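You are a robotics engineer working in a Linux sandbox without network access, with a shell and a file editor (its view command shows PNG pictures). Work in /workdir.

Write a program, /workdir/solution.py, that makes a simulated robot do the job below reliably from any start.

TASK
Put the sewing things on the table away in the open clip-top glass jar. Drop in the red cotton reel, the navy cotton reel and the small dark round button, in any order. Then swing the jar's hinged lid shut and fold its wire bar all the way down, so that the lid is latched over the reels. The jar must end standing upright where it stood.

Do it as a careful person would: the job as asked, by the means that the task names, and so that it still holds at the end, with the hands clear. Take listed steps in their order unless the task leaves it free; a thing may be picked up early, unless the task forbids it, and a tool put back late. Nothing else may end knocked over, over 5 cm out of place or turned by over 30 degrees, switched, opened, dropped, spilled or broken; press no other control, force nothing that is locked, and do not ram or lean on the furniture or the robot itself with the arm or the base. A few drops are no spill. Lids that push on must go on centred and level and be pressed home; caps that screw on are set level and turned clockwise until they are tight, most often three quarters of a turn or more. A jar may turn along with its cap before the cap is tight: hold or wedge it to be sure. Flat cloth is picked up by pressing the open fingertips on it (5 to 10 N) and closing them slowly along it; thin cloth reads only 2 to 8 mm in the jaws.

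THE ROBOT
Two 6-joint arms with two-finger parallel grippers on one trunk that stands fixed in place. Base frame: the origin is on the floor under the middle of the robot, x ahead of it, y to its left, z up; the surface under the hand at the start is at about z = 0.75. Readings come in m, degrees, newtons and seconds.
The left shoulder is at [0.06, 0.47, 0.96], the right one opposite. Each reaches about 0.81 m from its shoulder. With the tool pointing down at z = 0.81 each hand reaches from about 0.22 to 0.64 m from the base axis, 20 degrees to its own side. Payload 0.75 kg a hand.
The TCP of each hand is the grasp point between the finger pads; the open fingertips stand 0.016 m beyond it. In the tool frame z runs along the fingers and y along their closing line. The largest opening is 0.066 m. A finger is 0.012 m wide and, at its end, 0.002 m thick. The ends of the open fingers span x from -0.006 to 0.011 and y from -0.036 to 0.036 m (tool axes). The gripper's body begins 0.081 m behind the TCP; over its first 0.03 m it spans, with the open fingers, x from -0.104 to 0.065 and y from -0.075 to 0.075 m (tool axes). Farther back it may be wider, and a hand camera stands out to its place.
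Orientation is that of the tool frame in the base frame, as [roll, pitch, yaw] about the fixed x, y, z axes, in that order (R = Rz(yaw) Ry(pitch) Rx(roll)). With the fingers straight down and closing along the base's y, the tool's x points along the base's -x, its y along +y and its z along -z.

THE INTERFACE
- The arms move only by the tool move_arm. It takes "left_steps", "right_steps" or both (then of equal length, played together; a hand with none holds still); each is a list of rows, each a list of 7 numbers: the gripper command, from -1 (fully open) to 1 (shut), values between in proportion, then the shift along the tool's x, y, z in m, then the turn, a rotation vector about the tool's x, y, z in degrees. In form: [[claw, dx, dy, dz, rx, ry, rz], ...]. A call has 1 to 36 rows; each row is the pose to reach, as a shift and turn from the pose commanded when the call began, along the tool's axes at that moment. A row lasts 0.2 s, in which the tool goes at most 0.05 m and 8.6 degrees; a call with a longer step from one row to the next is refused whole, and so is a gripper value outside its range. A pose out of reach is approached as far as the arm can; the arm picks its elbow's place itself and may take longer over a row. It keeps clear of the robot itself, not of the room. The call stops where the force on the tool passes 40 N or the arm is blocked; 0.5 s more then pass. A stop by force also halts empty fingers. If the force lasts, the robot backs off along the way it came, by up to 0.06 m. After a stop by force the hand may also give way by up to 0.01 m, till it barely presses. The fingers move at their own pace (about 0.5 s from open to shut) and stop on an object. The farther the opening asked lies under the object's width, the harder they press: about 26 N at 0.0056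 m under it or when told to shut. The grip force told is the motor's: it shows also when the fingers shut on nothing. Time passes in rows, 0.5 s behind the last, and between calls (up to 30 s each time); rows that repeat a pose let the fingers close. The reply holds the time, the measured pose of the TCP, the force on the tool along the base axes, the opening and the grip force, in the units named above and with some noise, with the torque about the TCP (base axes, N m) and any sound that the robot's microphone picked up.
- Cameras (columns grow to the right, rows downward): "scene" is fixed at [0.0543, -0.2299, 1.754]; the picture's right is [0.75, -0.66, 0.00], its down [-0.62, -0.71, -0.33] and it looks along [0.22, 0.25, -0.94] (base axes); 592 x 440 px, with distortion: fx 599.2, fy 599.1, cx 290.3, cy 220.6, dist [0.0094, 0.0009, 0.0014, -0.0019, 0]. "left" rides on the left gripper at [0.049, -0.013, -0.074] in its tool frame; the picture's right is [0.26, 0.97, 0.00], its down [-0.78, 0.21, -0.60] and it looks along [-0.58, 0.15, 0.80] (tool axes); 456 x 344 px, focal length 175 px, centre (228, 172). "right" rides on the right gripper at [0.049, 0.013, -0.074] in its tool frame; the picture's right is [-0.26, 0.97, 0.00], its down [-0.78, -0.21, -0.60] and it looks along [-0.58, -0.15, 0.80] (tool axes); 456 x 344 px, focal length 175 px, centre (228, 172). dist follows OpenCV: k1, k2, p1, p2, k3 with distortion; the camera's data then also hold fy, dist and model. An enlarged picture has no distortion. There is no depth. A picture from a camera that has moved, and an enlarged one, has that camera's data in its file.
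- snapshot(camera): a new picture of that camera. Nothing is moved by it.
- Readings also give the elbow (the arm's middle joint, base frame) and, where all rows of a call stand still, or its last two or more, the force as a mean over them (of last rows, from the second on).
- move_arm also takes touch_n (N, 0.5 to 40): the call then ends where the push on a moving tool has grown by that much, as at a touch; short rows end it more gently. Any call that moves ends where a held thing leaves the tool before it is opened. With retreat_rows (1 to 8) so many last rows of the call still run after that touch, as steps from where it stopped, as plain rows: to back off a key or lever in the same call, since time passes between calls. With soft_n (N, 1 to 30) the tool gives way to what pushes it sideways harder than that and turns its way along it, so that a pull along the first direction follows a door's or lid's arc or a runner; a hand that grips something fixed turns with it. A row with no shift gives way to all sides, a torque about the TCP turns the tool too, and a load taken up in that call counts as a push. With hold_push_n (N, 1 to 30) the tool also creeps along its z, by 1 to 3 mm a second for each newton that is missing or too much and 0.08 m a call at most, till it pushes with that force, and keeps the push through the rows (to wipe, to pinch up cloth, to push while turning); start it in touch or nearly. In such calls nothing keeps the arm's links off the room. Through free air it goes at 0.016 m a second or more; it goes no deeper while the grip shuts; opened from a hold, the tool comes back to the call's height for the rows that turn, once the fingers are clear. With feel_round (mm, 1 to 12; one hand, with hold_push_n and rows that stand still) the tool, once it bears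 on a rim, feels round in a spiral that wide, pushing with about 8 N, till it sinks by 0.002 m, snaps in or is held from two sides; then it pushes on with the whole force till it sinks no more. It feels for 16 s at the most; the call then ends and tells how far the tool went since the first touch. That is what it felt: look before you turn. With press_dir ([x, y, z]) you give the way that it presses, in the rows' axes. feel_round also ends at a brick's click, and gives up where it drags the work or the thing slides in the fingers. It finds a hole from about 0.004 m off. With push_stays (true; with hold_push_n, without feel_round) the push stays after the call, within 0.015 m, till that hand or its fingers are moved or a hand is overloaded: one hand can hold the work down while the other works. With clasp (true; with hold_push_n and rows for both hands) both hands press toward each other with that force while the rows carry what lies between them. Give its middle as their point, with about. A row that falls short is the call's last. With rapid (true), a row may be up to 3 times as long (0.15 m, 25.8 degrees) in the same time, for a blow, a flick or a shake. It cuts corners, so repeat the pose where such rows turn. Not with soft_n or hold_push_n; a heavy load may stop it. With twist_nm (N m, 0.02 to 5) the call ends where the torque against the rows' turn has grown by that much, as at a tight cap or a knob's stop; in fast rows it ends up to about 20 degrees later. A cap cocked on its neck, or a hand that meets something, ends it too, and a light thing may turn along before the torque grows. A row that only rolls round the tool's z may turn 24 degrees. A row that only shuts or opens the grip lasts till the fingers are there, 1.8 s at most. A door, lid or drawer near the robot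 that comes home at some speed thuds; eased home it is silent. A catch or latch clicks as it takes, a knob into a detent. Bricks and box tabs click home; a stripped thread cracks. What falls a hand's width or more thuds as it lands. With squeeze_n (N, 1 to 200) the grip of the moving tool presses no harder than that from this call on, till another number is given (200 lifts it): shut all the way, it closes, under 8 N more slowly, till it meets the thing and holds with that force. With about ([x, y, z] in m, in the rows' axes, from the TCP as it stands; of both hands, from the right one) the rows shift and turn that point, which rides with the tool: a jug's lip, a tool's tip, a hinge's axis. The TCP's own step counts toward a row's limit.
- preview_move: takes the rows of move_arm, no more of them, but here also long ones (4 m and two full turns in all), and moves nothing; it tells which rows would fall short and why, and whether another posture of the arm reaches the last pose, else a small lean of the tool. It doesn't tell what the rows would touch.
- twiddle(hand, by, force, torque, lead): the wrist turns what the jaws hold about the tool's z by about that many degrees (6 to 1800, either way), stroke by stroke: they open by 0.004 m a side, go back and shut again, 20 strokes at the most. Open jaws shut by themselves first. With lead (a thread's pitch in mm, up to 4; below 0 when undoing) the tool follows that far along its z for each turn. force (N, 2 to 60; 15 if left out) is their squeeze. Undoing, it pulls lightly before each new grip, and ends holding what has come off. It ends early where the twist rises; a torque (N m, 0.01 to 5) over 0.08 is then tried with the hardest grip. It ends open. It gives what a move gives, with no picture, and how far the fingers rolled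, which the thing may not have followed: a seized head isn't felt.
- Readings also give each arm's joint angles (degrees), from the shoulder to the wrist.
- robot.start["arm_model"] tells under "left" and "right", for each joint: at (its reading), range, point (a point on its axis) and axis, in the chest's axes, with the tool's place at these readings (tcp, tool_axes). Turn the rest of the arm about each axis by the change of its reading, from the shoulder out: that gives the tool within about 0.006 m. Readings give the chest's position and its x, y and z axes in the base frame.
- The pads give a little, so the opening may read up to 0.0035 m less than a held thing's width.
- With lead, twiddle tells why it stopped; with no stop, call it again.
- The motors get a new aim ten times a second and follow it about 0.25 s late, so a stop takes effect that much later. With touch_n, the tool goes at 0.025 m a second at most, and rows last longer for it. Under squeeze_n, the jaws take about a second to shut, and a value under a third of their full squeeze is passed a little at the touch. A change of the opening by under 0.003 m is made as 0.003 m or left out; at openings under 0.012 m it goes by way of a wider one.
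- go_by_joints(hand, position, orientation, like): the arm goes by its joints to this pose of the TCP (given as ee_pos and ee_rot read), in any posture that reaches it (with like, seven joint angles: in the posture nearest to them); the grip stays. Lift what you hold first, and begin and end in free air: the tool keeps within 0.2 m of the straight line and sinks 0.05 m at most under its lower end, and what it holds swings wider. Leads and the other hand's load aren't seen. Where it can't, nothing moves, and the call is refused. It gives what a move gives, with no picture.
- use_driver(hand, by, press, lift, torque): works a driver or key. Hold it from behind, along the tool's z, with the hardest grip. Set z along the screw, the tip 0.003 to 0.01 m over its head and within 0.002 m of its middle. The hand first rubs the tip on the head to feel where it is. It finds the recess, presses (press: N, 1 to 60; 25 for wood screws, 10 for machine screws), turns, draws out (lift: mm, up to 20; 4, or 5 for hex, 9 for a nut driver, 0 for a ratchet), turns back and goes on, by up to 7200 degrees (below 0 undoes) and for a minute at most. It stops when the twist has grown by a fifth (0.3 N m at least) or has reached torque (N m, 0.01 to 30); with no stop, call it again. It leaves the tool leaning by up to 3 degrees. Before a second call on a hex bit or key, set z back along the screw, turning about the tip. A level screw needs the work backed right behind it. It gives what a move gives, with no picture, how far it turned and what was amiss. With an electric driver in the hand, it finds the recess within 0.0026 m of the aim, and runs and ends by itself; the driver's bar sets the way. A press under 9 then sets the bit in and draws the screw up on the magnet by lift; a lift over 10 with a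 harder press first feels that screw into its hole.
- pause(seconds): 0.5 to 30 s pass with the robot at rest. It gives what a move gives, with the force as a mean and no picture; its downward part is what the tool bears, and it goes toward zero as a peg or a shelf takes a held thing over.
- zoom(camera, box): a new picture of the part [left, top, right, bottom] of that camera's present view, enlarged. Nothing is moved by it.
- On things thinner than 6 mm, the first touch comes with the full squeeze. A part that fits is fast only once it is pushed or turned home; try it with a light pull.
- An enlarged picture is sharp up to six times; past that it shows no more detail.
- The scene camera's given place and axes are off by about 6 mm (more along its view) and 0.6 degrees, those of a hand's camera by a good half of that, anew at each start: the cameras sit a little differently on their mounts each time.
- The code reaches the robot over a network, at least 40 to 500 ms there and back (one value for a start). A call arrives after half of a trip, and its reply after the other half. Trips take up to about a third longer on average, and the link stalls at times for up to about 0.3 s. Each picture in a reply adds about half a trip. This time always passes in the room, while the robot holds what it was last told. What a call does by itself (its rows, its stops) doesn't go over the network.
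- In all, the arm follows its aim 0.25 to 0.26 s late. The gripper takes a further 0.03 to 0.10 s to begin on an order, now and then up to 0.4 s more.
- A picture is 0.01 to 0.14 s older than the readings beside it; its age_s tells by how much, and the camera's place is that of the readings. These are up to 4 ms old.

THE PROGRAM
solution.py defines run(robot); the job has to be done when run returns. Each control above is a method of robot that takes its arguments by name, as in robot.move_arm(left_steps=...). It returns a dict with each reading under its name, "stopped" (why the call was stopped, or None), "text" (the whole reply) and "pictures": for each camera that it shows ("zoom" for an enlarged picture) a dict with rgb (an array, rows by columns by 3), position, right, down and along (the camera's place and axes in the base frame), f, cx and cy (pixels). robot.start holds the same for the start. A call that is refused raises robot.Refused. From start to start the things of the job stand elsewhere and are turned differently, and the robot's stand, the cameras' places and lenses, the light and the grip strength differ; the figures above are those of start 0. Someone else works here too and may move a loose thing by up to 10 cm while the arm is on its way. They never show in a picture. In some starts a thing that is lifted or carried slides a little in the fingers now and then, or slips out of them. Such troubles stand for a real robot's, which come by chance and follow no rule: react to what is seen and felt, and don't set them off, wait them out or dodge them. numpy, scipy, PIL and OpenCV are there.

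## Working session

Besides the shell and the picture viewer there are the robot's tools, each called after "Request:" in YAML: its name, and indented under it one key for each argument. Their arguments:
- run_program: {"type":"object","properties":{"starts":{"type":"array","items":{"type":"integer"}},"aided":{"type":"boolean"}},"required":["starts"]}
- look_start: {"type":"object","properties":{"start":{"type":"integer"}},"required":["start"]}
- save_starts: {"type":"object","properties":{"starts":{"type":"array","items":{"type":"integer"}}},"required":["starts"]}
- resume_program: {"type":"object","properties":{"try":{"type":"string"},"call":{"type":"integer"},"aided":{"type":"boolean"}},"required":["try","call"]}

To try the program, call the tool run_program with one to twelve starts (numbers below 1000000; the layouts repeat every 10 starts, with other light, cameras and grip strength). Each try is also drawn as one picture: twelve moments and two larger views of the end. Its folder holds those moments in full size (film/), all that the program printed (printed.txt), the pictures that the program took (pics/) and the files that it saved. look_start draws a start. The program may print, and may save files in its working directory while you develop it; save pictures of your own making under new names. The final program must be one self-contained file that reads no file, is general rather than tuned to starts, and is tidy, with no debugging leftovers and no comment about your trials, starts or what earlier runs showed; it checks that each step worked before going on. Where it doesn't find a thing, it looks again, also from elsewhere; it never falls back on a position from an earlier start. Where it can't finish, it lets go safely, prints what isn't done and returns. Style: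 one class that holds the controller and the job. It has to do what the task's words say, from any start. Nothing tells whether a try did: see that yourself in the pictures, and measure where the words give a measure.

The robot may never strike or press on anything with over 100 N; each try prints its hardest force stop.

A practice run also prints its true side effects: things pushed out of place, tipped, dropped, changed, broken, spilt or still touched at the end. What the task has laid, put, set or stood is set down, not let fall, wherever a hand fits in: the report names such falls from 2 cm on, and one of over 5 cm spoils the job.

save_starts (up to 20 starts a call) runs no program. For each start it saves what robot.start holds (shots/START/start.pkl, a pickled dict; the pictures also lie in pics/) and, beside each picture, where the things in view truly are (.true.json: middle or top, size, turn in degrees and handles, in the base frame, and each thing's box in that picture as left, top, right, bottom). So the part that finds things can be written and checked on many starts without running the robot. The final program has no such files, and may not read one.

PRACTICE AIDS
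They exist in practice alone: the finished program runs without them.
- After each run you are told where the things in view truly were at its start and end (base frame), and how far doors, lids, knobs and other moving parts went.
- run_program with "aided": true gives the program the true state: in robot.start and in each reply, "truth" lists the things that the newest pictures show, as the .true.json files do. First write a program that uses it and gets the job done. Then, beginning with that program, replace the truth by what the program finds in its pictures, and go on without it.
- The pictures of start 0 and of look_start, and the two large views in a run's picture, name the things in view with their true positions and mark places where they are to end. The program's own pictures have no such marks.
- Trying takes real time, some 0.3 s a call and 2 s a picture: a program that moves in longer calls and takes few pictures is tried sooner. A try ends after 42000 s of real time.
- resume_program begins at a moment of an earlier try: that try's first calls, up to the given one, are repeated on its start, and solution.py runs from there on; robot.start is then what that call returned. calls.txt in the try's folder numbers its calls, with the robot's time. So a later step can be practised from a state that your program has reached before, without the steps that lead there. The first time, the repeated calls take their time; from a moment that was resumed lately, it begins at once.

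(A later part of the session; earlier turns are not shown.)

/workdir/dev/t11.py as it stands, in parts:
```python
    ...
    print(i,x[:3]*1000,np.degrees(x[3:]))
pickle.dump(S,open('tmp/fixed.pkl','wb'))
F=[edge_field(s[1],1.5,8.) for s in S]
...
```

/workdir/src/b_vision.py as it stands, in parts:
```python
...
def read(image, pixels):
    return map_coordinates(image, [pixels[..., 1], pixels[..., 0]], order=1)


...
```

```bash
cd /workdir; cat src/b3_hand.py src/c_arm.py src/c2_solids.py src/b4_fixtures.py
```

```text
# ---------------------------------------------------------------- finding the hand

def without_fingers(view):
    """Leave out what is dark and grey, as the robot is."""
    brightest, darkest = view.rgb.max(2), view.rgb.min(2)
    robot = ((brightest < 120) & (brightest - darkest < 10 + 0.15 * brightest)).astype(np.uint8)
    robot = cv2.dilate(cv2.morphologyEx(robot, cv2.MORPH_OPEN, np.ones((7, 7))), np.ones((5, 5)))
    return SimpleNamespace(**{**vars(view), "seen": robot == 0})


def cloth_matches(cloth, view, scale, half, reach):
    """Patches of the cloth's pattern found in both: their places on the table, and in the view."""
    top = levelled([view], slant=2.6)
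    usable = cv2.erode((top.seen & cloth.seen)[::scale, ::scale].astype(np.uint8), np.ones((2 * half + 1,) * 2), borderValue=0)
    mine, known = (cv2.resize(lab(v.rgb) * np.float32([0.5, 1, 1]), None, fx=1 / scale, fy=1 / scale,
                              interpolation=cv2.INTER_AREA) for v in (top, cloth))
    stride = max(half // 2 + 1, int(np.sqrt(usable.sum() / 450)))
    pairs = []
    for i, j in stride * np.argwhere(usable[::stride, ::stride]):
        patch = mine[i - half:i + half + 1, j - half:j + half + 1]
        if patch.std((0, 1)).sum() < 5:
            continue
        i0, j0 = max(0, i - half - reach), max(0, j - half - reach)
        fit = cv2.matchTemplate(known[i0:i + half + reach + 1, j0:j + half + reach + 1], patch, cv2.TM_CCOEFF_NORMED)
        m, n = np.unravel_index(fit.argmax(), fit.shape)
        if fit[m, n] < 0.7 or not (0 < m < fit.shape[0] - 1 and 0 < n < fit.shape[1] - 1):
            continue
        w = fit[m - 1:m + 2, n - 1:n + 2]
        slope = np.array([w[1, 2] - w[1, 0], w[2, 1] - w[0, 1]]) / 2
        cross = (w[2, 2] + w[0, 0] - w[0, 2] - w[2, 0]) / 4
        bend = np.array([[w[1, 2] + w[1, 0] - 2 * w[1, 1], cross], [cross, w[2, 1] + w[0, 1] - 2 * w[1, 1]]])
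        sharp, flat = np.linalg.eigvalsh(bend)
        if flat < 0.12 * sharp:
            pairs.append([np.array([j0 + half + n, i0 + half + m]) - np.clip(np.linalg.solve(bend, slope), -1, 1), (j, i)])
    pixels = np.reshape(pairs, (-1, 2, 2)) * scale + (scale - 1) / 2
    return on_level(cloth, pixels[:, 0], TABLE), project(view, on_level(top, pixels[:, 1], TABLE))


def locate(cloth, view):
    """The view with its camera put where the cloth's pattern shows it to be; None if it shows too little."""
    view = without_fingers(view)
    height = view.p[2] - TABLE
    half = int(np.clip(40 * height, 6, 11))

    def moved(x):
        return SimpleNamespace(**{**vars(view), "p": view.p + x[:3], "R": Rotation.from_rotvec(x[3:]).as_matrix() @ view.R})

    x = np.zeros(6)
    for scale, size, reach, tolerance in ((3, half, int(8 + 50 * height), 0.008), (2, half, 7, 0.003), (1, half + 6, 4, 0.0012)):
        places, pixels = cloth_matches(cloth, moved(x), scale, size, reach)
        if len(places) < 8:
            return None

        def miss(x):
            return (on_level(moved(x), pixels, TABLE) - places)[:, :2] / tolerance

        for slack in (4, 1):
            x = least_squares(lambda x: np.r_[miss(x).ravel() / slack, x[:3] / 0.05, x[3:] / 0.3], x,
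                              loss="cauchy", f_scale=0.5, x_scale=[0.01] * 3 + [0.05] * 3).x
    agree = np.linalg.norm(miss(x), axis=1) < 1
    if agree.sum() < 15 or agree.mean() < 0.5 or np.linalg.svd(places[agree] - places[agree].mean(0))[1][1] < 0.06:
        return None
    return moved(x)


def mount_error(views):
    """How far the hand camera sits from its given place, from the open fingers' outline.

    The views' cameras are given in the tool's frame. Returns the shift and how well the outline fits.
    """
    bright = np.max([np.clip((2.0 * v.rgb.max(2) - v.rgb.min(2) - 40) / 130, 0, 1) for v in views], 0)
    finger = np.array([[0.0128, 0.0565, -0.02], [0.0078, 0.033, 0.016], [-0.0022, 0.033, 0.016], [-0.0152, 0.0366, -0.02]])
    starts, ends = np.concatenate([stretches(finger, 12), stretches((finger * [1, -1, 1])[::-1], 12)], 1)
    outward = unit(project(views[0], ends) - project(views[0], starts))[:, ::-1] * [-1, 1]

    def contrast(shift, width):
        pixels = project(views[0], (starts + ends) / 2 - shift[..., None, :])
        return (read(bright, pixels + width * outward) - read(bright, pixels - width * outward)).mean(-1)

    shifts = lattice(*[np.arange(-0.012, 0.0121, 0.0015)] * 3)
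    return climb(lambda shift: contrast(shift, 1.5), shifts[contrast(shifts, 3).argmax()], [0.001] * 3)


# ---------------------------------------------------------------- the arms

HANDS = ("left", "right")
SIDE = {"left": 1, "right": -1}
UPPER_ARM, ELBOW_CRANK, FOREARM, WRIST_TO_TCP = 0.3058, 11.22, 0.300, 0.200
JOINT_LOW = np.array([-170, -95, 10, -165, 15, -168])
JOINT_HIGH = np.array([170, 66, 165, 165, 121, 168])
TIP = np.array([0.0028, 0.0, 0.016])                # between the fingertips, in the tool's frame
WIDEST = 0.066


def shoulder(hand):
    return np.array([0.06, 0.47 * SIDE[hand], 0.96])


def pointing(yaw, lean=0.0, toward=0.0):
    """The tool's axes: fingers down with the camera looking along yaw, then leaning toward a heading."""
    yaw, lean, toward = np.broadcast_arrays(yaw, lean, np.radians(toward))
    axis = np.stack([np.sin(toward), -np.cos(toward), 0 * toward], -1)
    return Rotation.from_rotvec(axis * np.radians(lean)[..., None]).as_matrix() @ turn(Z, yaw) @ np.diag([-1.0, 1, -1])


def posture(hand, p, R):
    """For poses of the TCP: joint angles, elbows, wrists, and the reach in metres left to spare."""
    wrist = p - WRIST_TO_TCP * R[..., 2]
    d = wrist - shoulder(hand)
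    span = np.linalg.norm(d, axis=-1)
    swing, rise = np.arctan2(d[..., 1], d[..., 0]), np.arcsin(d[..., 2] / span)
    upper = rise + np.arccos(np.clip((UPPER_ARM ** 2 + span ** 2 - FOREARM ** 2) / (2 * UPPER_ARM * span), -1, 1))
    fore = rise - np.arccos(np.clip((FOREARM ** 2 + span ** 2 - UPPER_ARM ** 2) / (2 * FOREARM * span), -1, 1))
    frame = turn(Z, np.degrees(swing)) @ turn(Y, -np.degrees(fore))
    m = np.swapaxes(frame, -1, -2) @ R @ turn(Y, -90)
    joints = np.degrees(np.stack([swing, np.pi / 2 - upper, upper - fore, np.arctan2(m[..., 1, 0], -m[..., 2, 0]),
                                  np.arccos(np.clip(m[..., 0, 0], -1, 1)), np.arctan2(m[..., 0, 1], m[..., 0, 2])], -1))
    return joints + [0, -ELBOW_CRANK, ELBOW_CRANK, 0, 0, 0], wrist - FOREARM * frame[..., 0], wrist, UPPER_ARM + FOREARM - span


def tool_pose(hand, joints):
    """The poses of the TCP at these joint angles."""
    swing, lift, elbow, roll, bend, spin = np.moveaxis(joints, -1, 0)
    frame = turn(Z, swing) @ turn(Y, lift + elbow - 90)
    R = frame @ turn(X, roll) @ turn(Y, bend) @ turn(X, spin) @ turn(Y, 90)
    upper = (turn(Z, swing) @ turn(Y, lift + ELBOW_CRANK))[..., 2]
    return shoulder(hand) + UPPER_ARM * upper + FOREARM * frame[..., 0] + WRIST_TO_TCP * R[..., 2], R


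def between(a, b, share):
    """The pose at that share of the way from a to b."""
    spin = Rotation.from_matrix(a[1].T @ b[1]).as_rotvec()
    return a[0] + share * (b[0] - a[0]), a[1] @ Rotation.from_rotvec(share * spin).as_matrix()


def angle_between(R, Q):
    return np.degrees(Rotation.from_matrix(np.swapaxes(R, -1, -2) @ Q).magnitude())


def spaced(way, step, degrees):
    """Poses along a way, without its first, at most a step and so many degrees apart."""
    poses = []
    for a, b in zip(way, way[1:]):
        n = max(1, int(np.ceil(max(np.linalg.norm(b[0] - a[0]) / step, angle_between(a[1], b[1]) / degrees))))
        poses += [between(a, b, k / n) for k in range(1, n + 1)]
    return poses


def claw_for(gap):
    return float(np.clip(1 - 2 * gap / WIDEST, -1, 1))


# ---------------------------------------------------------------- solids

def box(low, high, origin=np.zeros(3), axes=np.eye(3)):
    low, high = np.array(low, float), np.array(high, float)
    return SimpleNamespace(centre=origin + axes @ (low + high) / 2, axes=axes, half=(high - low) / 2, wall=None)


def cylinder(foot, top, radius, bore=0.0):
    foot, top = np.array(foot, float), np.array(top, float)
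    axes = Rotation.align_vectors([top - foot], [Z])[0].as_matrix()
    wall = (radius + bore) / 2 if bore else 0.0
    return SimpleNamespace(centre=(foot + top) / 2, axes=axes, half=np.array([radius - wall, np.linalg.norm(top - foot) / 2]), wall=wall)


def distance(solids, points):
    """From each point to the nearest of the solids; below zero inside one."""
    flat = np.asarray(points, np.float32).reshape(-1, 3)
    nearest = np.full(len(flat), 1.0, np.float32)
    for solid in solids:
        q = solid.axes.T.astype(np.float32) @ (flat - solid.centre.astype(np.float32)).T
        if solid.wall is not None:
            q = np.array([np.hypot(q[0], q[1]) - np.float32(solid.wall), q[2]])
        out = abs(q) - solid.half[:, None].astype(np.float32)
        nearest = np.minimum(nearest, np.sqrt((np.maximum(out, 0) ** 2).sum(0)) + np.minimum(out.max(0), 0))
    return nearest.reshape(np.shape(points)[:-1])


PLINTH = box([-0.4, -0.8, 0.0], [0.182, 0.8, 0.838])
TABLE_TOP = box([-1, -2, 0.0], [2, 2, TABLE])

# The gripper behind its fingers, in the tool's frame: rail, motor, camera housing with its bracket, hand camera, wrist.
GRIPPER_BODY = [([-0.024, -0.076, -0.110], [0.028, 0.076, -0.077]), ([-0.040, -0.030, -0.145], [0.022, 0.030, -0.086]),
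                ([-0.112, -0.023, -0.140], [-0.058, 0.023, -0.094]), ([-0.060, -0.015, -0.138], [-0.040, 0.015, -0.112]),
                ([0.028, -0.024, -0.094], [0.066, 0.024, -0.070]), ([-0.040, -0.036, -0.220], [0.024, 0.036, -0.145])]
# Sections of a finger, from its tip back: z, least and most x, least and most y beyond half the opening.
FINGER = np.array([[0.016, -0.0022, 0.0078, 0.0, 0.002], [-0.020, -0.016, 0.017, 0.003, 0.017], [-0.040, -0.023, 0.024, 0.005, 0.026],
                   [-0.055, -0.026, 0.031, 0.006, 0.028], [-0.076, -0.020, 0.022, 0.006, 0.028]])


def body_points():
    points = []
    for low, high in GRIPPER_BODY:
        grid = lattice(*(np.linspace(a, b, 2 + int((b - a) / 0.022)) for a, b in zip(low, high)))
        points.append(grid[(np.isclose(grid, low) | np.isclose(grid, high)).any(1)])
    return np.vstack(points)


def finger_points(gap):
    points = []
    for z in np.arange(0.016, -0.07, -0.006):
        x0, x1, y0, y1 = (np.interp(-z, -FINGER[:, 0], column) for column in FINGER.T[1:])
        ys = gap / 2 + np.array([y0, y1])
        points.append(lattice([x0, (x0 + x1) / 2, x1], np.r_[ys, -ys], [z]))
    return np.vstack(points)


BODY_POINTS = body_points()


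def placed(points, p, R):
    """Points of the tool's frame in the base frame, for each of the poses."""
    return p[..., None, :] + points @ np.swapaxes(R, -1, -2)


def jar_solids(jar, lid, bar):
    """The jar with its lid and bar at these angles; None leaves that part out."""
    solids = [cylinder(*from_jar(jar, [TABLE * Z, RIM * Z]), JAR_RADIUS, MOUTH_RADIUS)]
    if lid is not None:
        solids.append(cylinder(*from_jar(jar, on_lid([[JAR_RADIUS, 0, 0], [JAR_RADIUS, 0, LID_THICKNESS]], lid)), JAR_RADIUS))
        solids.append(cylinder(*from_jar(jar, on_lid([[0, 0, LID_THICKNESS], [0.106, 0, LID_THICKNESS]], lid)), 0.003))
    if bar is not None:
        solids.append(box([0, -0.012, -0.002], [BAR_LENGTH + 0.002, 0.012, 0.002],
                          from_jar(jar, BAR_PIVOT), turn(Z, jar[3]) @ turn(Y, 90 - bar)))
    return solids


# ---------------------------------------------------------------- finding what else stands on the table

def best_round(top, radius, z, colour):
    """The place and score of the best circle of that radius at that height, filled with that colour."""
    r = radius * top.f / (top.p[2] - z)
    core = cv2.getStructuringElement(cv2.MORPH_ELLIPSE, (2 * int(0.9 * r) + 1,) * 2).astype(np.float32)
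    fill = cv2.filter2D((colour * top.seen).astype(np.float32), -1, core / core.sum())
    score = np.maximum(round_edges(edge_field(top, 1.5), r), 0) * fill
    row, column = np.unravel_index(score.argmax(), score.shape)
    return on_level(top, (column, row), z), float(score[row, column])


def find_mill(top):
    """The coffee mill, by the brass bowl on its square box: its solids, and the score."""
    bowl, score = best_round(top, 0.054, TABLE + 0.153, tint(top.rgb, 0.72, 0.30, (0.14, 0.16)) * (roughness(top.rgb, 5) > 2))
    x, y, _ = bowl
    square = stretches(closed(0.070 * np.sqrt(2) * circle(4, 45)) + (TABLE + 0.096) * Z, 20)
    turns = lattice([x], [y], [0.0], np.arange(0, 90, 1.5))
    yaw = turns[jar_support(top, edge_field(top, 2.0), turns, square).argmax(), 3]
    spokes = circle(36)
    arm = [x, y, TABLE + 0.175] + spokes[:, None] * np.linspace(0.012, 0.045, 10)[:, None]
    grey = top.rgb.min(2) / (top.rgb.max(2) + 10.0)
    knob = np.array([x, y, 0]) + 0.075 * spokes[read(grey, project(top, arm)).mean(1).argmax()]
    return [box([-0.076, -0.076, TABLE], [0.076, 0.076, TABLE + 0.098], np.array([x, y, 0]), turn(Z, yaw)),
            cylinder([x, y, TABLE], [x, y, TABLE + 0.155], 0.056),
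            cylinder([x, y, TABLE + 0.175], knob + (TABLE + 0.175) * Z, 0.016),
            cylinder(knob + (TABLE + 0.17) * Z, knob + (TABLE + 0.218) * Z, 0.018)], score


def find_dish(top):
    """The wooden dish of walnuts: its solids, and the score."""
    rim, score = best_round(top, 0.074, TABLE + 0.036, tint(top.rgb, 0.64, 0.38, (0.10, 0.14)))
    return [cylinder([rim[0], rim[1], TABLE], rim + 0.003 * Z, 0.077)], score


def find_green_things(top):
    """The sponge and its like, as low boxes."""
    rgb = top.rgb.astype(np.float32)
    green = cv2.morphologyEx((rgb[..., 1] > 1.15 * rgb[..., 0] + 3).astype(np.uint8), cv2.MORPH_OPEN, np.ones((9, 9)))
    solids = []
    for contour in cv2.findContours(green, cv2.RETR_EXTERNAL, cv2.CHAIN_APPROX_SIMPLE)[0]:
        corners = on_level(top, cv2.boxPoints(cv2.minAreaRect(contour)), TABLE + 0.032)
        length, width = np.linalg.norm(corners[[1, 3]] - corners[0], axis=1) / 2 + 0.004
        if min(length, width) > 0.015:
            solids.append(box([-length, -width, -0.032], [length, width, 0.002], corners.mean(0), turn(Z, heading(corners[1] - corners[0]))))
    return solids
```

```bash
cd /workdir; cat dev/ctl.py dev/e4.py dev/load.py dev/mont.py
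```

```text
import pickle, time
np.set_printoptions(precision=4, suppress=True, linewidth=200)
LOG=open('log.txt','w')
def log(*a): print(*a,file=LOG,flush=True)
class Ctl:
    def __init__(s,robot):
        s.robot=robot; s.state=robot.start; s.claw={h:-1. for h in HANDS}; s.truth={}
        s.shift={h:np.zeros(3) for h in HANDS}; s.twist={h:np.eye(3) for h in HANDS}; s.mount={h:np.zeros(3) for h in HANDS}
        s.note(robot.start)
    def note(s,rep):
        if 'left_ee_pos' in rep: s.state=rep
        for t in rep.get('truth') or []: s.truth[t['name']]=t
        return rep
    def tr(s):
        T=s.truth; j=T['empty preserving jar']
        return f"lid {T['empty preserving jar lid']['now']} bar {T['empty preserving jar clip']['now']} jar {j['centre']} {j['yaw']} {j['tilt']}"
    def reading(s,h): return np.array(s.state[h+'_ee_pos']), Rotation.from_euler('xyz',s.state[h+'_ee_rot'],degrees=True).as_matrix()
    def pose(s,h):
        p,R=s.reading(h); return p+s.shift[h],R@s.twist[h]
    def rows(s,h,way,step,deg,start=None):
        a=start or s.pose(h); R0=a[1]@s.twist[h].T
        return [[s.claw[h],*map(float,R0.T@(p-a[0])),*map(float,Rotation.from_matrix(R0.T@R@s.twist[h].T).as_rotvec(degrees=True))] for p,R in spaced([a]+way,step,deg)]
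    def move(s,h,*way,step=.04,deg=8,hold=0,start=None,**kw):
        rows=s.rows(h,list(way),step,deg,start); rows+=rows[-1:]*hold
        rep=s.note(s.robot.move_arm(**{h+'_steps':rows[:36]},**kw)); p,R=s.pose(h)
        log('move',h,way[-1][0],'err',((p-way[-1][0])*1000).round(1),round(angle_between(R,way[-1][1]),1),'F',rep[h+'_ft_force'],'gap',rep[h+'_finger_gap'],rep['stopped'],'|',s.tr(),[l for l in rep['text'].split('\n') if not l.startswith(('left','right','chest','time_s'))] or '')
        if len(rows)>36 and not rep['stopped']: return s.move(h,way[-1],step=step,deg=deg,hold=hold,**kw)
        return rep
    def settle(s,h,pose,tol=.0015,n=4):
        for _ in range(n):
            if np.linalg.norm(s.pose(h)[0]-pose[0])<tol: break
            s.move(h,pose)
    def grip(s,h,gap,**kw):
        s.claw[h]=claw_for(gap); return s.note(s.robot.move_arm(**{h+'_steps':[[s.claw[h],0,0,0,0,0,0]]},**kw))
    def shot(s,h):
        v=make_view(s.note(s.robot.snapshot(camera=h))['pictures'][h]); p,R=s.reading(h)
        v.p,v.R=R.T@(v.p-p),R.T@v.R; return v
    def look(s,h,v=None):
        v=v or s.shot(h); p,R=s.pose(h); at=v.p+s.mount[h]
        w=locate(s.cloth,SimpleNamespace(**{**vars(v),'p':p+R@at,'R':R@v.R}))
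        if w is None: log('look failed',h); return None
        R1=w.R@v.R.T; p1=w.p-R1@at; q,Q=s.reading(h); s.shift[h]=p1-q; s.twist[h]=Q.T@R1
        log('look',h,'change',((p1-p)*1000).round(1),round(angle_between(R,R1),1),'shift',(s.shift[h]*1000).round(1),'tool',Rotation.from_matrix(s.twist[h]).as_rotvec(degrees=True).round(1),'base',Rotation.from_matrix(R1@Q.T).as_rotvec(degrees=True).round(1),s.state[h+'_joint angles'])
        return w
    def zoom(s,c,r):
        u=project(s.scene,c); w=r*s.scene.f/np.linalg.norm(c-s.scene.p); h=w*.75
        x=np.clip(u[0],w,592-w); y=np.clip(u[1],h,440-h)
        return make_view(s.note(s.robot.zoom(camera='scene',box=[int(x-w),int(y-h),int(x+w),int(y+h)]))['pictures']['zoom'])
    def park_pose(s,h): return np.array([.30,.45*SIDE[h],1.10]),pointing(-45*SIDE[h])
    def begin(s):
        for h in HANDS: s.move(h,s.park_pose(h))
        s.scene=make_view(s.robot.start['pictures']['scene'])
        s.cloth=levelled([make_view(s.note(s.robot.zoom(camera='scene',box=b))['pictures']['zoom']) for b in ([0,0,298,224],[294,0,592,224],[0,216,298,440],[294,216,592,440])])
        j,_=find_open_jar(s.cloth)
        s.jar,sc=fit_jar([s.zoom(from_jar(j,[0,0,.89]),.15)],j,np.concatenate([ring_outline(), lid_outline(LID_OPEN), bar_outline(BAR_OPEN)], 1),0.02)
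        log('jar',s.jar,sc)
        c=from_jar(s.jar,[0,0,.89]); d=(c-s.scene.p)*(s.jar[2]/(c-s.scene.p)[2])
        s.jar[:3]-=d; s.scene.p=s.scene.p-d; s.cloth.p=s.cloth.p-d
        s.cloth=levelled([s.cloth]); s.d=d
        for h in HANDS:
            v=s.shot(h); s.mount[h],sc=mount_error([v]); log('mount',s.mount[h],sc); s.look(h,v)
def run(robot):
    c=Ctl(robot); c.begin(); J=c.jar; a=J[3]
    def tip(pt,R): return from_jar(J,pt)-R@TIP,R
    h='right'; R=pointing(a-90+0)
    c.move(h,tip([-.125,0,1.04],R)); c.look(h); c.grip(h,0)
    c.move(h,tip([-.125,0,.95],R)); c.look(h); c.settle(h,tip([-.125,0,.95],R))
    for ang in range(105,-6,-10):
        c.move(h,tip(on_lid([.075,0,.016],ang),R),step=.01)
        if ang in (85,45): c.zoom(from_jar(J,[0,0,.89]),.15)
    c.move(h,tip([.025,0,1.0],R)); c.move(h,c.park_pose(h)); c.zoom(from_jar(J,[0,0,.89]),.12)
    h='left'; R=pointing(a+180,35,a+180)
    c.move(h,tip([.11,0,.96],R)); c.look(h); c.grip(h,0)
    c.move(h,tip([.085,0,.91],R)); c.look(h); c.settle(h,tip([.083,0,.91],R)); c.look(h)
    for ang in range(110,-21,-10):
        c.move(h,tip(on_bar([.029,0,.003],ang),R),step=.005)
        if ang in (70,30): c.shot(h)
    c.move(h,tip([.11,0,.87],R)); c.shot(h); c.move(h,tip([.13,0,1.0],R)); c.zoom(from_jar(J,[0,0,.89]),.12)
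import pickle,time,glob,json
for f in ('a_head','b_vision','b2_things','b3_hand','c_arm','c2_solids','b4_fixtures'): exec(open(f'/workdir/src/{f}.py').read())
np.set_printoptions(precision=3, suppress=True, linewidth=200)
import sys
from PIL import Image, ImageDraw
out=sys.argv[1]; cols=int(sys.argv[2]); fs=sys.argv[3:]
ims=[Image.open(f).convert('RGB') for f in fs]
w=max(i.width for i in ims); h=max(i.height for i in ims)
W=Image.new('RGB',(w*cols,h*((len(ims)+cols-1)//cols)))
for j,im in enumerate(ims):
    W.paste(im,((j%cols)*w,(j//cols)*h)); ImageDraw.Draw(W).text(((j%cols)*w+3,(j//cols)*h+3),'/'.join(fs[j].split('/')[-3:]),fill=(255,255,255))
if W.width>1500: W=W.resize((1500,int(W.height*1500/W.width)),Image.LANCZOS)
W.save(out)
```

View /workdir/start0/pics/000_scene.png

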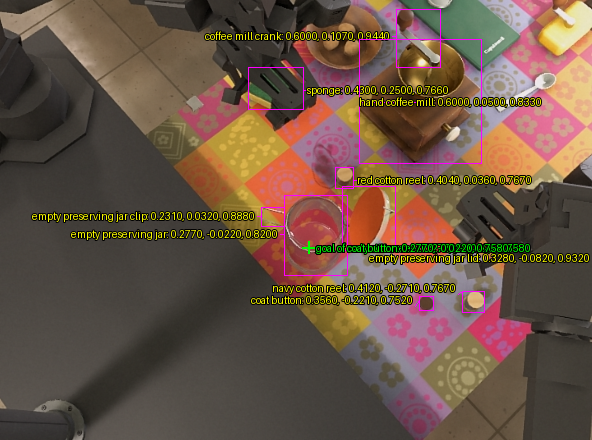

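```bash
cd /workdir; ls runs/008_start0 runs/008_start0/pics runs/008_start0/film; cat runs/008_start0/log.txt | cut -c1-230; python3 - <<'E'
import pickle
d=pickle.load(open('runs/007_start0/data.pkl','rb'))
for t in d['truth']: print(t if not isinstance(d['truth'],dict) else d['truth'][t])
E
```

```text
runs/008_start0:
calls.txt
film
film.png
log.txt
pics
printed.txt
solution.py

runs/008_start0/film:
00_0s.png
01_5s.png
02_19s.png
03_26s.png
04_32s.png
05_43s.png
06_50s.png
07_61s.png
08_67s.png
09_73s.png
10_83s.png
11_86s.png

runs/008_start0/pics:
000_left.json
000_left.png
000_right.json
000_right.png
000_scene.json
000_scene.png
003_zoom.json
003_zoom.png
005_zoom.json
005_zoom.png
006_zoom.json
006_zoom.png
007_zoom.json
007_zoom.png
008_zoom.json
008_zoom.png
009_left.json
009_left.png
010_right.json
010_right.png
013_right.json
013_right.png
017_right.json
017_right.png
023_zoom.json
023_zoom.png
029_zoom.json
029_zoom.png
039_zoom.json
039_zoom.png
042_left.json
042_left.png
045_left.json
045_left.png
052_left.json
052_left.png
059_left.json
059_left.png
065_left.json
065_left.png
073_left.json
073_left.png
076_zoom.json
076_zoom.png
move left [0.3  0.45 1.1 ] err [ 3.2 -0.8 -3.3] 0.9 F [13.0, -1.0, 6.2] gap 0.066 None | lid 115.0 bar 110.0 jar [0.277, -0.022, 0.82] -139.0 0 
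move right [ 0.3  -0.45  1.1 ] err [ 4.  2. -2.] 0.5 F [14.3, 0.9, 7.6] gap 0.066 None | lid 115.0 bar 110.0 jar [0.277, -0.022, 0.82] -139.0 0 
jar [  0.2857  -0.0261  -0.0051 130.9188] 0.583912721320469
mount [-0.007   0.0024  0.0029] 0.6178204248135565
look left change [ 4.9 -4.3  0.9] 2.3 shift [ 4.9 -4.3  0.9] tool [ 1.8 -0.3  1.4] base [-1.5  1.  -1.4] [3.9, -21.2, 0.0, 104.5, 0.8, 97.1, -41.1]
mount [-0.0024 -0.0017  0.    ] 0.8206462344202919
look right change [ 4.6 -9.8  1.6] 2.6 shift [ 4.6 -9.8  1.6] tool [1.7 0.2 2. ] base [-1.3 -1.1 -2. ] [4.8, -21.0, 0.0, 104.1, 0.4, 97.2, -40.1]
move right [ 0.3684 -0.1199  1.056 ] err [-4.5 -6.1  0.9] 0.9 F [-14.5, -17.9, -11.0] gap 0.066 None | lid 115.0 bar 110.0 jar [0.277, -0.022, 0.82] -139.0 0 
look right change [ 0.6  4.5 -0.6] 1.3 shift [ 5.3 -5.4  0.9] tool [ 1.  -0.9  1.9] base [-0.1 -1.4 -2. ] [49.4, 21.5, 0.0, 61.2, 0.8, 97.2, 6.4]
move right [ 0.3684 -0.1199  0.966 ] err [1.  3.1 5.6] 0.8 F [1.8, 2.1, 7.0] gap 0.0 None | lid 115.0 bar 110.0 jar [0.277, -0.022, 0.82] -139.0 0 
look right change [-0.6 -0.2 -0.6] 0.3 shift [ 4.6 -5.6  0.3] tool [ 1.1 -1.   1.6] base [-0.1 -1.5 -1.7] [49.2, 23.3, 0.0, 74.7, 1.2, 82.1, 6.3]
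move right [ 0.3684 -0.1199  0.966 ] err [0.5 1.4 0.2] 0.2 F [1.2, 3.1, 5.0] gap 0.0 None | lid 115.0 bar 110.0 jar [0.277, -0.022, 0.82] -139.0 0 
move right [ 0.3421 -0.0895  0.9743] err [ 0.4 -5.4 -5.5] 0.8 F [-12.3, -18.9, -6.3] gap 0.0 None | lid 98.2 bar 110.0 jar [0.278, -0.022, 0.82] -138.0 0 
move right [ 0.3339 -0.0802  0.9793] err [-0.3  0.  -1.1] 0.2 F [-12.8, -19.7, -6.9] gap 0.0 None | lid 87.2 bar 110.0 jar [0.279, -0.022, 0.82] -137.0 0 
move right [ 0.3254 -0.0703  0.9821] err [0.4 0.2 0.9] 0.1 F [-12.5, -21.0, -7.1] gap 0.0 None | lid 79.7 bar 110.0 jar [0.279, -0.022, 0.82] -137.0 0 
move right [ 0.3166 -0.0602  0.9826] err [-0.7  0.1 -0.5] 0.1 F [-11.7, -20.7, -7.6] gap 0.0 None | lid 71.4 bar 110.0 jar [0.279, -0.022, 0.82] -137.0 0 
move right [ 0.308  -0.0502  0.9807] err [0.4 0.2 0.8] 0.1 F [-11.7, -21.2, -8.2] gap 0.0 None | lid 63.1 bar 110.0 jar [0.279, -0.022, 0.82] -137.0 0 
move right [ 0.2996 -0.0406  0.9766] err [-0.7 -1.2 -0.4] 0.4 F [-10.5, -20.2, -4.9] gap 0.0 None | lid 53.2 bar 110.0 jar [0.279, -0.022, 0.82] -137.0 0 
move right [ 0.2919 -0.0317  0.9703] err [ 0.3 -0.3 -0.2] 0.1 F [-10.8, -21.2, -4.4] gap 0.0 None | lid 43.4 bar 110.0 jar [0.279, -0.022, 0.82] -137.0 0 
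move right [ 0.285  -0.0237  0.9621] err [1.3 0.4 1.7] 0.4 F [-5.0, -11.1, -0.6] gap 0.0 None | lid 34.8 bar 109.9 jar [0.279, -0.022, 0.82] -137.0 0 
move right [ 0.2791 -0.0169  0.9522] err [-1.4  1.2  0.9] 0.2 F [-4.2, -11.5, 1.0] gap 0.0 None | lid 23.9 bar 109.9 jar [0.279, -0.022, 0.82] -137.0 0 
move right [ 0.2745 -0.0116  0.9409] err [0.7 2.2 3.1] 0.6 F [3.3, 4.0, 6.6] gap 0.0 None | lid 16.3 bar 109.9 jar [0.279, -0.022, 0.82] -137.0 0 
move right [ 0.2712 -0.0078  0.9285] err [0.4 0.1 0.5] 0.3 F [1.8, 4.2, 5.6] gap 0.0 None | lid 5.0 bar 109.9 jar [0.279, -0.022, 0.82] -137.0 0 
move right [ 0.2694 -0.0057  0.9154] err [1.  1.  6.8] 0.7 F [4.7, 7.7, 18.5] gap 0.0 None | lid -0.0 bar 109.9 jar [0.278, -0.021, 0.821] -137.0 1 ['heard: thud']
move right [ 0.2701 -0.0065  1.016 ] err [ -1.6  -0.8 -14.2] 1.6 F [-9.3, -20.6, -8.3] gap 0.0 None | lid -0.0 bar 109.9 jar [0.279, -0.022, 0.82] -137.0 0 
move right [ 0.3  -0.45  1.1 ] err [ 2.1  2.9 -9.7] 1.8 F [1.0, 0.8, -9.6] gap 0.0 None | lid -0.0 bar 109.9 jar [0.279, -0.022, 0.82] -137.0 0 
move left [0.2078 0.0611 0.9747] err [ 0.9  5.3 -1.6] 1.3 F [-3.2, 12.7, -0.9] gap 0.066 None | lid -0.0 bar 109.9 jar [0.279, -0.022, 0.82] -137.0 0 
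look left change [ 3.3  4.4 -3.3] 2.5 shift [ 8.2  0.1 -2.4] tool [0.2 1.2 0.3] base [ 0.9  0.8 -0.3] [79.0, -1.1, 0.0, 115.4, -30.0, 40.4, 50.4]
move left [0.2242 0.0422 0.9247] err [-0.6 -2.3  5.4] 0.9 F [-0.7, 0.3, 5.5] gap 0.0 None | lid -0.0 bar 109.9 jar [0.279, -0.022, 0.82] -137.0 0 
look left change [ 1.3 -0.   0.2] 0.4 shift [ 9.5  0.1 -2.2] tool [-0.1  1.   0.2] base [ 0.8  0.5 -0.1] [77.3, 6.7, 0.0, 115.3, -35.3, 29.3, 55.6]
move left [0.2255 0.0407 0.9247] err [ 0.2 -0.2 -1.9] 0.2 F [-2.3, 3.6, 3.8] gap 0.0 None | lid -0.0 bar 109.9 jar [0.279, -0.022, 0.82] -137.0 0 
move left [0.2255 0.0407 0.9247] err [ 0.2 -0.1 -2.2] 0.2 F [-1.9, 1.2, 4.2] gap 0.0 None | lid -0.0 bar 109.9 jar [0.279, -0.022, 0.82] -137.0 0 
move left [0.2255 0.0407 0.9247] err [-0.4  0.2 -2.6] 0.4 F [-1.4, 4.9, -1.5] gap 0.0 None | lid -0.0 bar 109.9 jar [0.279, -0.022, 0.82] -137.0 0 
move left [0.2255 0.0407 0.9247] err [ 0.5  1.3 -2.8] 0.7 F [0.2, 7.3, -3.7] gap 0.0 None | lid -0.0 bar 109.9 jar [0.279, -0.022, 0.82] -137.0 0 
look left change [-0.3 -0.   0. ] 0.1 shift [ 9.2  0.1 -2.1] tool [-0.   1.   0.2] base [ 0.8  0.6 -0.1] [76.8, 7.5, 0.0, 115.3, -33.9, 29.4, 53.8]
move left [0.2283 0.0374 0.9075] err [-0.2 -2.7  8.8] 0.8 F [-1.2, 1.4, 6.4] gap 0.0 None | lid -0.0 bar 109.9 jar [0.279, -0.022, 0.82] -137.0 0 
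move left [0.2271 0.0388 0.9027] err [ 1.1 -1.2  2. ] 0.7 F [-1.3, -2.5, 6.4] gap 0.0 None | lid -0.0 bar 101.5 jar [0.279, -0.022, 0.82] -137.0 0 
move left [0.2265 0.0395 0.8977] err [ 1.8 -0.1 -1.1] 0.2 F [0.2, 3.2, 3.9] gap 0.0 None | lid -0.0 bar 87.8 jar [0.279, -0.022, 0.82] -137.0 0 
move left [0.2264 0.0396 0.8926] err [0.8 0.3 1. ] 0.5 F [1.5, -3.2, 6.5] gap 0.0 None | lid -0.0 bar 80.4 jar [0.279, -0.022, 0.82] -137.0 0 
move left [0.2269 0.039  0.8876] err [-1.1  0.2 -0.4] 0.2 F [-0.9, -2.7, 4.8] gap 0.0 None | lid -0.0 bar 68.1 jar [0.279, -0.022, 0.82] -137.0 0 
move left [0.228  0.0377 0.8828] err [-3.3  1.5 -2.3] 0.6 F [-2.7, 4.4, 6.4] gap 0.0 None | lid -0.0 bar 59.5 jar [0.278, -0.022, 0.82] -137.0 0 
move left [0.2297 0.0359 0.8784] err [-0.5  2.8 -3.3] 0.5 F [-4.7, 12.7, 4.7] gap 0.0 None | lid -0.0 bar 5.7 jar [0.278, -0.022, 0.82] -137.0 0 
move left [0.2318 0.0334 0.8744] err [0.5 0.8 0.2] 0.1 F [-4.2, 12.6, 3.4] gap 0.0 None | lid -0.0 bar 5.7 jar [0.278, -0.022, 0.82] -137.0 0 
move left [0.2343 0.0305 0.8711] err [ 0.1 -0.3  0.2] 0.1 F [-4.0, 12.2, 4.0] gap 0.0 None | lid -0.0 bar 5.7 jar [0.278, -0.022, 0.82] -137.0 0 
move left [0.2371 0.0272 0.8685] err [ 0.1 -0.6 -0.1] 0.2 F [-4.5, 12.6, 4.6] gap 0.0 None | lid -0.0 bar 5.7 jar [0.278, -0.022, 0.82] -137.0 0 
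move left [0.2402 0.0237 0.8667] err [-0.8  0.6 -0.3] 0.2 F [-5.0, 12.4, 3.3] gap 0.0 None | lid -0.0 bar 5.7 jar [0.278, -0.022, 0.82] -137.0 0 
move left [0.2435 0.0199 0.8657] err [ 0.1 -0.1  0.1] 0.5 F [-6.1, 14.8, 4.7] gap 0.0 None | lid -0.0 bar -0.0 jar [0.279, -0.023, 0.82] -137.0 0 ['heard: click']
move left [0.2468 0.016  0.8656] err [-0.6 -1.7 -0.2] 0.3 F [-4.1, 15.3, 2.6] gap 0.0 None | lid -0.0 bar 0.0 jar [0.282, -0.028, 0.82] -136.0 0 
move left [0.2501 0.0123 0.8664] err [-0.7 -0.1  0.1] 0.2 F [-5.4, 15.2, 2.4] gap 0.0 None | lid -0.0 bar -0.0 jar [0.284, -0.03, 0.82] -137.0 0 
move left [0.2078 0.0611 0.8847] err [  4.8  -3.5 -10.4] 1.0 F [5.2, -14.2, -6.4] gap 0.0 None | lid -0.0 bar 0.0 jar [0.284, -0.031, 0.82] -137.0 0 
move left [0.1947 0.0762 1.0147] err [-0.8  4.2 -4.5] 1.0 F [1.4, -1.1, -10.4] gap 0.0 None | lid -0.0 bar 0.0 jar [0.284, -0.031, 0.82] -137.0 0 
{'name': 'red cotton reel', 'centre': [0.404, 0.036, 0.767], 'size': [0.028, 0.028, 0.034], 'yaw': 158.0, 'tilt': 0, 'foot_top_z': [0.75, 0.784]}
{'name': 'empty preserving jar', 'centre': [0.277, -0.022, 0.82], 'size': [0.1, 0.1, 0.14], 'yaw': -139.0, 'tilt': 0, 'foot_top_z': [0.75, 0.89]}
{'name': 'navy cotton reel', 'centre': [0.412, -0.271, 0.767], 'size': [0.028, 0.028, 0.034], 'yaw': -37.0, 'tilt': 0, 'foot_top_z': [0.75, 0.784]}
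{'name': 'coat button', 'centre': [0.356, -0.221, 0.752], 'size': [0.024, 0.024, 0.005], 'yaw': -113.0, 'tilt': 0, 'foot_top_z': [0.75, 0.755]}
{'name': 'empty preserving jar lid', 'centre': [0.328, -0.082, 0.932], 'handles': [[0.338, -0.094, 0.966]], 'moves': 'turns', 'axis': [0.76, 0.65, 0.0], 'pivot': [0.31, -0.06, 0.89], 'now': 115.0, 'shut_open': [0.0, 115.0]}
{'name': 'empty preserving jar clip', 'centre': [0.231, 0.032, 0.888], 'handles': [[0.229, 0.035, 0.89]], 'moves': 'turns', 'axis': [0.76, 0.65, 0.0], 'pivot': [0.243, 0.017, 0.879], 'now': 110.0, 'shut_open': [0.0, 110.0]}
{'name': 'coffee mill crank', 'centre': [0.6, 0.107, 0.944], 'handles': [[0.6, 0.125, 0.953]], 'moves': 'turns', 'axis': [0.0, 0.0, -1.0], 'pivot': [0.6, 0.05, 0.917], 'now': -0.0, 'shut_open': [0.0, 360.0]}
{'name': 'sponge', 'centre': [0.43, 0.25, 0.766], 'corners': [[0.473, 0.218, 0.753], [0.443, 0.302, 0.753], [0.387, 0.282, 0.767], [0.417, 0.198, 0.779]], 'top_z': 0.782}
{'name': 'hand coffee mill', 'centre': [0.6, 0.05, 0.833], 'size': [0.15, 0.15, 0.167], 'yaw': 0.0, 'tilt': 0, 'foot_top_z': [0.75, 0.917]}
{'name': 'coffee mill drawer', 'centre': [0.6, 0.025, 0.792], 'size': [0.1, 0.14, 0.06], 'yaw': 0.0, 'tilt': 0, 'foot_top_z': [0.762, 0.822], 'handles': [[0.6, -0.037, 0.792]]}
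```

```bash
cd /workdir; cat > dev/t13.py <<'E'
exec(open('/workdir/dev/load.py').read())
F=pickle.load(open('tmp/fixed.pkl','rb'))
ims=[]
for i,(truth,close,top,tiles) in enumerate(F):
    im=top.rgb[::-1,::-1].copy()
    cv2.putText(im,str(i),(10,40),0,1.5,(255,255,255),3)
    ims.append(cv2.resize(im,None,fx=.6,fy=.6,interpolation=cv2.INTER_AREA))
    T=truth if isinstance(truth,dict) else {t['name']:t for t in truth}
    print(i,{k.replace('empty preserving ','').replace(' cotton',''):(v['centre'][:2]) for k,v in T.items() if 'lid' not in k and 'clip' not in k and 'crank' not in k and 'drawer' not in k}, 'barhead',T['empty preserving jar']['yaw']-90)
cv2.imwrite('tmp/m1.png',np.vstack([np.hstack(ims[0:2]),np.hstack(ims[2:4]),np.hstack([ims[4],ims[5]])])[...,::-1])
cv2.imwrite('tmp/m2.png',np.vstack([np.hstack(ims[6:8]),np.hstack(ims[8:10])])[...,::-1])
E
python3 dev/t13.py
```

```text
0 {'red reel': [0.404, 0.036], 'jar': [0.277, -0.022], 'navy reel': [0.412, -0.271], 'coat button': [0.356, -0.221], 'sponge': [0.43, 0.25], 'hand coffee mill': [0.6, 0.05]} barhead -229.0
1 {'red reel': [0.451, 0.134], 'jar': [0.362, 0.001], 'navy reel': [0.441, -0.121], 'coat button': [0.256, -0.166], 'sponge': [0.48, 0.3], 'hand coffee mill': [0.65, 0.1]} barhead -54.0
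2 {'red reel': [0.375, 0.072], 'jar': [0.41, -0.04], 'navy reel': [0.233, -0.171], 'coat button': [0.41, -0.166], 'sponge': [0.43, 0.25], 'hand coffee mill': [0.6, 0.05], 'walnut': [0.622, 0.263], 'walnut dish': [0.6, 0.25]} barhead 36.0
3 {'red reel': [0.213, 0.151], 'jar': [0.374, -0.011], 'navy reel': [0.409, -0.224], 'coat button': [0.242, 0.067], 'sponge': [0.43, 0.3], 'hand coffee mill': [0.6, 0.1], 'walnut': [0.578, 0.312], 'walnut dish': [0.6, 0.3]} barhead -36.0
4 {'red reel': [0.295, 0.155], 'jar': [0.416, 0.146], 'navy reel': [0.295, -0.146], 'coat button': [0.279, 0.046], 'sponge': [0.43, 0.3], 'walnut': [0.622, 0.313], 'hand coffee mill': [0.6, 0.1], 'walnut dish': [0.6, 0.3]} barhead -83.0
5 {'red reel': [0.308, 0.298], 'jar': [0.315, 0.174], 'navy reel': [0.314, -0.084], 'coat button': [0.308, 0.051], 'sponge': [0.43, 0.35], 'walnut': [0.578, 0.362], 'walnut dish': [0.6, 0.35], 'hand coffee mill': [0.6, 0.15]} barhead 54.0
6 {'red reel': [0.31, 0.339], 'jar': [0.415, 0.153], 'navy reel': [0.355, -0.216], 'coat button': [0.275, 0.137], 'sponge': [0.43, 0.35], 'walnut': [0.578, 0.362], 'hand coffee mill': [0.6, 0.15], 'walnut dish': [0.6, 0.35]} barhead -244.0
7 {'red reel': [0.351, 0.202], 'jar': [0.322, 0.044], 'navy reel': [0.379, -0.145], 'coat button': [0.443, -0.07], 'sponge': [0.43, 0.3], 'hand coffee mill': [0.6, 0.1], 'walnut': [0.6, 0.275]} barhead -120.0
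8 {'red reel': [0.328, 0.115], 'jar': [0.407, -0.004], 'navy reel': [0.503, -0.084], 'coat button': [0.459, -0.153], 'sponge': [0.48, 0.3], 'hand coffee mill': [0.65, 0.1], 'walnut': [0.628, 0.312]} barhead -171.0Traceback (most recent call last):
  File "/workdir/dev/t13.py", line 11, in <module>
    cv2.imwrite('tmp/m2.png',np.vstack([np.hstack(ims[6:8]),np.hstack(ims[8:10])])[...,::-1])
                             ~~~~~~~~~^^^^^^^^^^^^^^^^^^^^^^^^^^^^^^^^^^^^^^^^^^^^
    return _nx.concatenate(arrs, 0, dtype=dtype, casting=casting)
           ~~~~~~~~~~~~~~~^^^^^^^^^^^^^^^^^^^^^^^^^^^^^^^^^^^^^^^
ValueError: all the input array dimensions except for the concatenation axis must match exactly, but along dimension 1, the array at index 0 has size 1200 and the array at index 1 has size 600
```

View /workdir/tmp/m1.png

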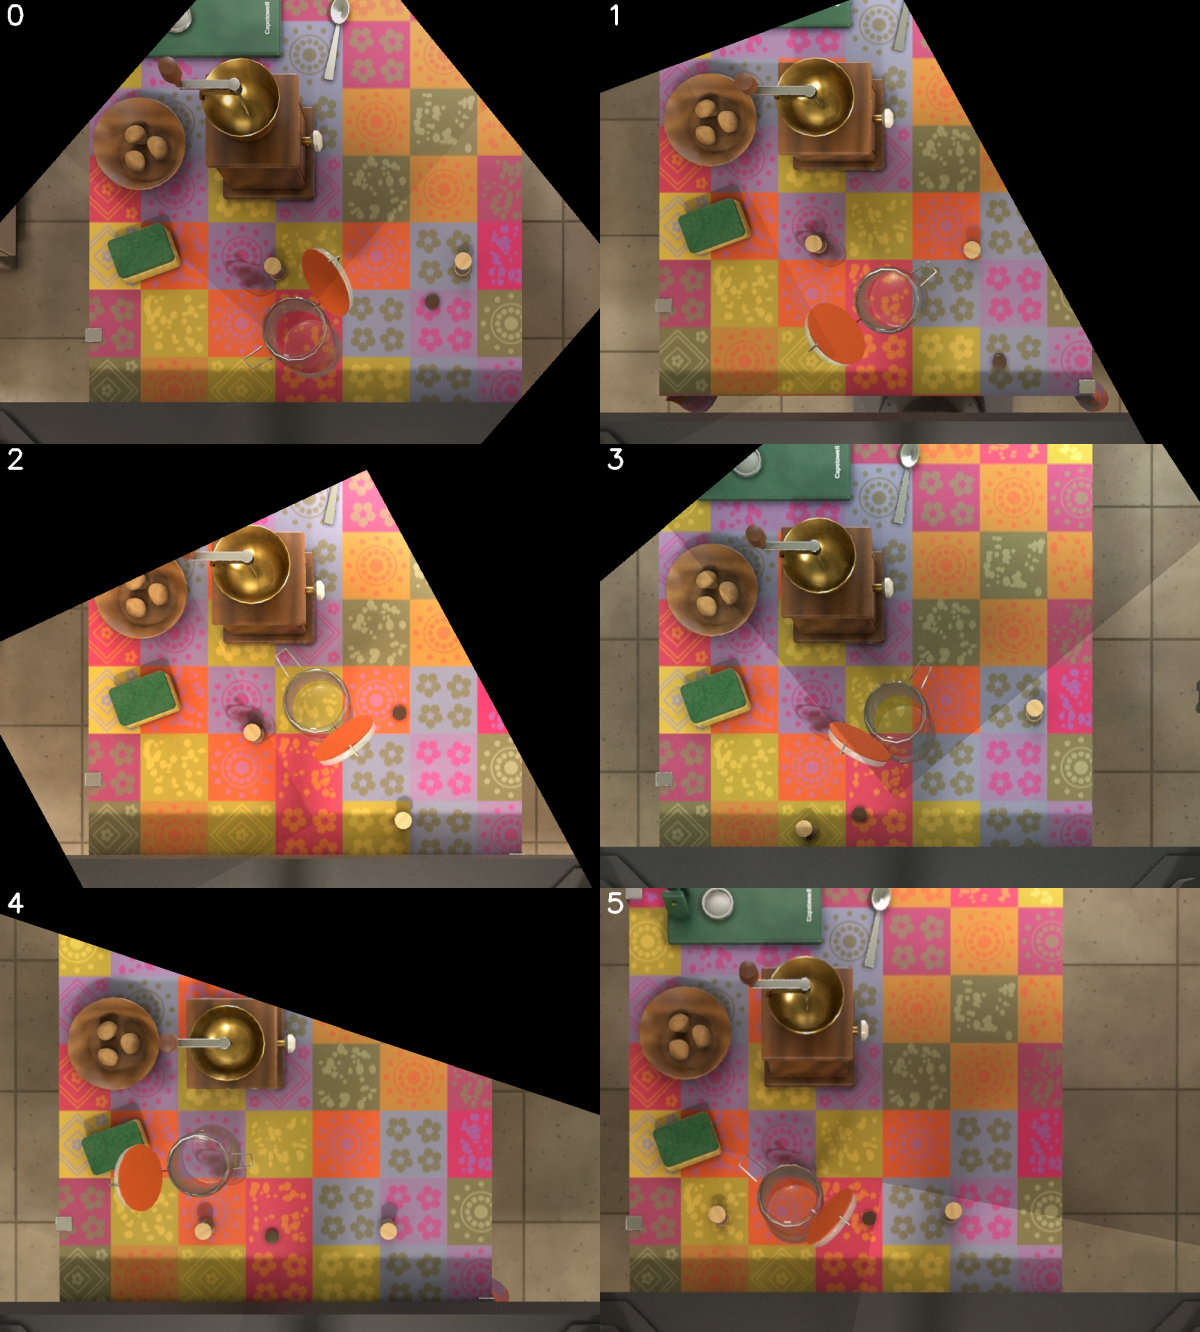

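View /workdir/tmp/m2.png

```text
The path /workdir/tmp/m2.png does not exist. Please provide a valid path.
```

```bash
cd /workdir; python3 dev/mont.py tmp/m.png 3 runs/008_start0/pics/052_left.png runs/008_start0/pics/059_left.png runs/008_start0/pics/065_left.png runs/008_start0/pics/073_left.png runs/008_start0/pics/039_zoom.png runs/008_start0/pics/076_zoom.png; cat runs/008_start0/printed.txt | tail -20
```

```text
(no output)
```

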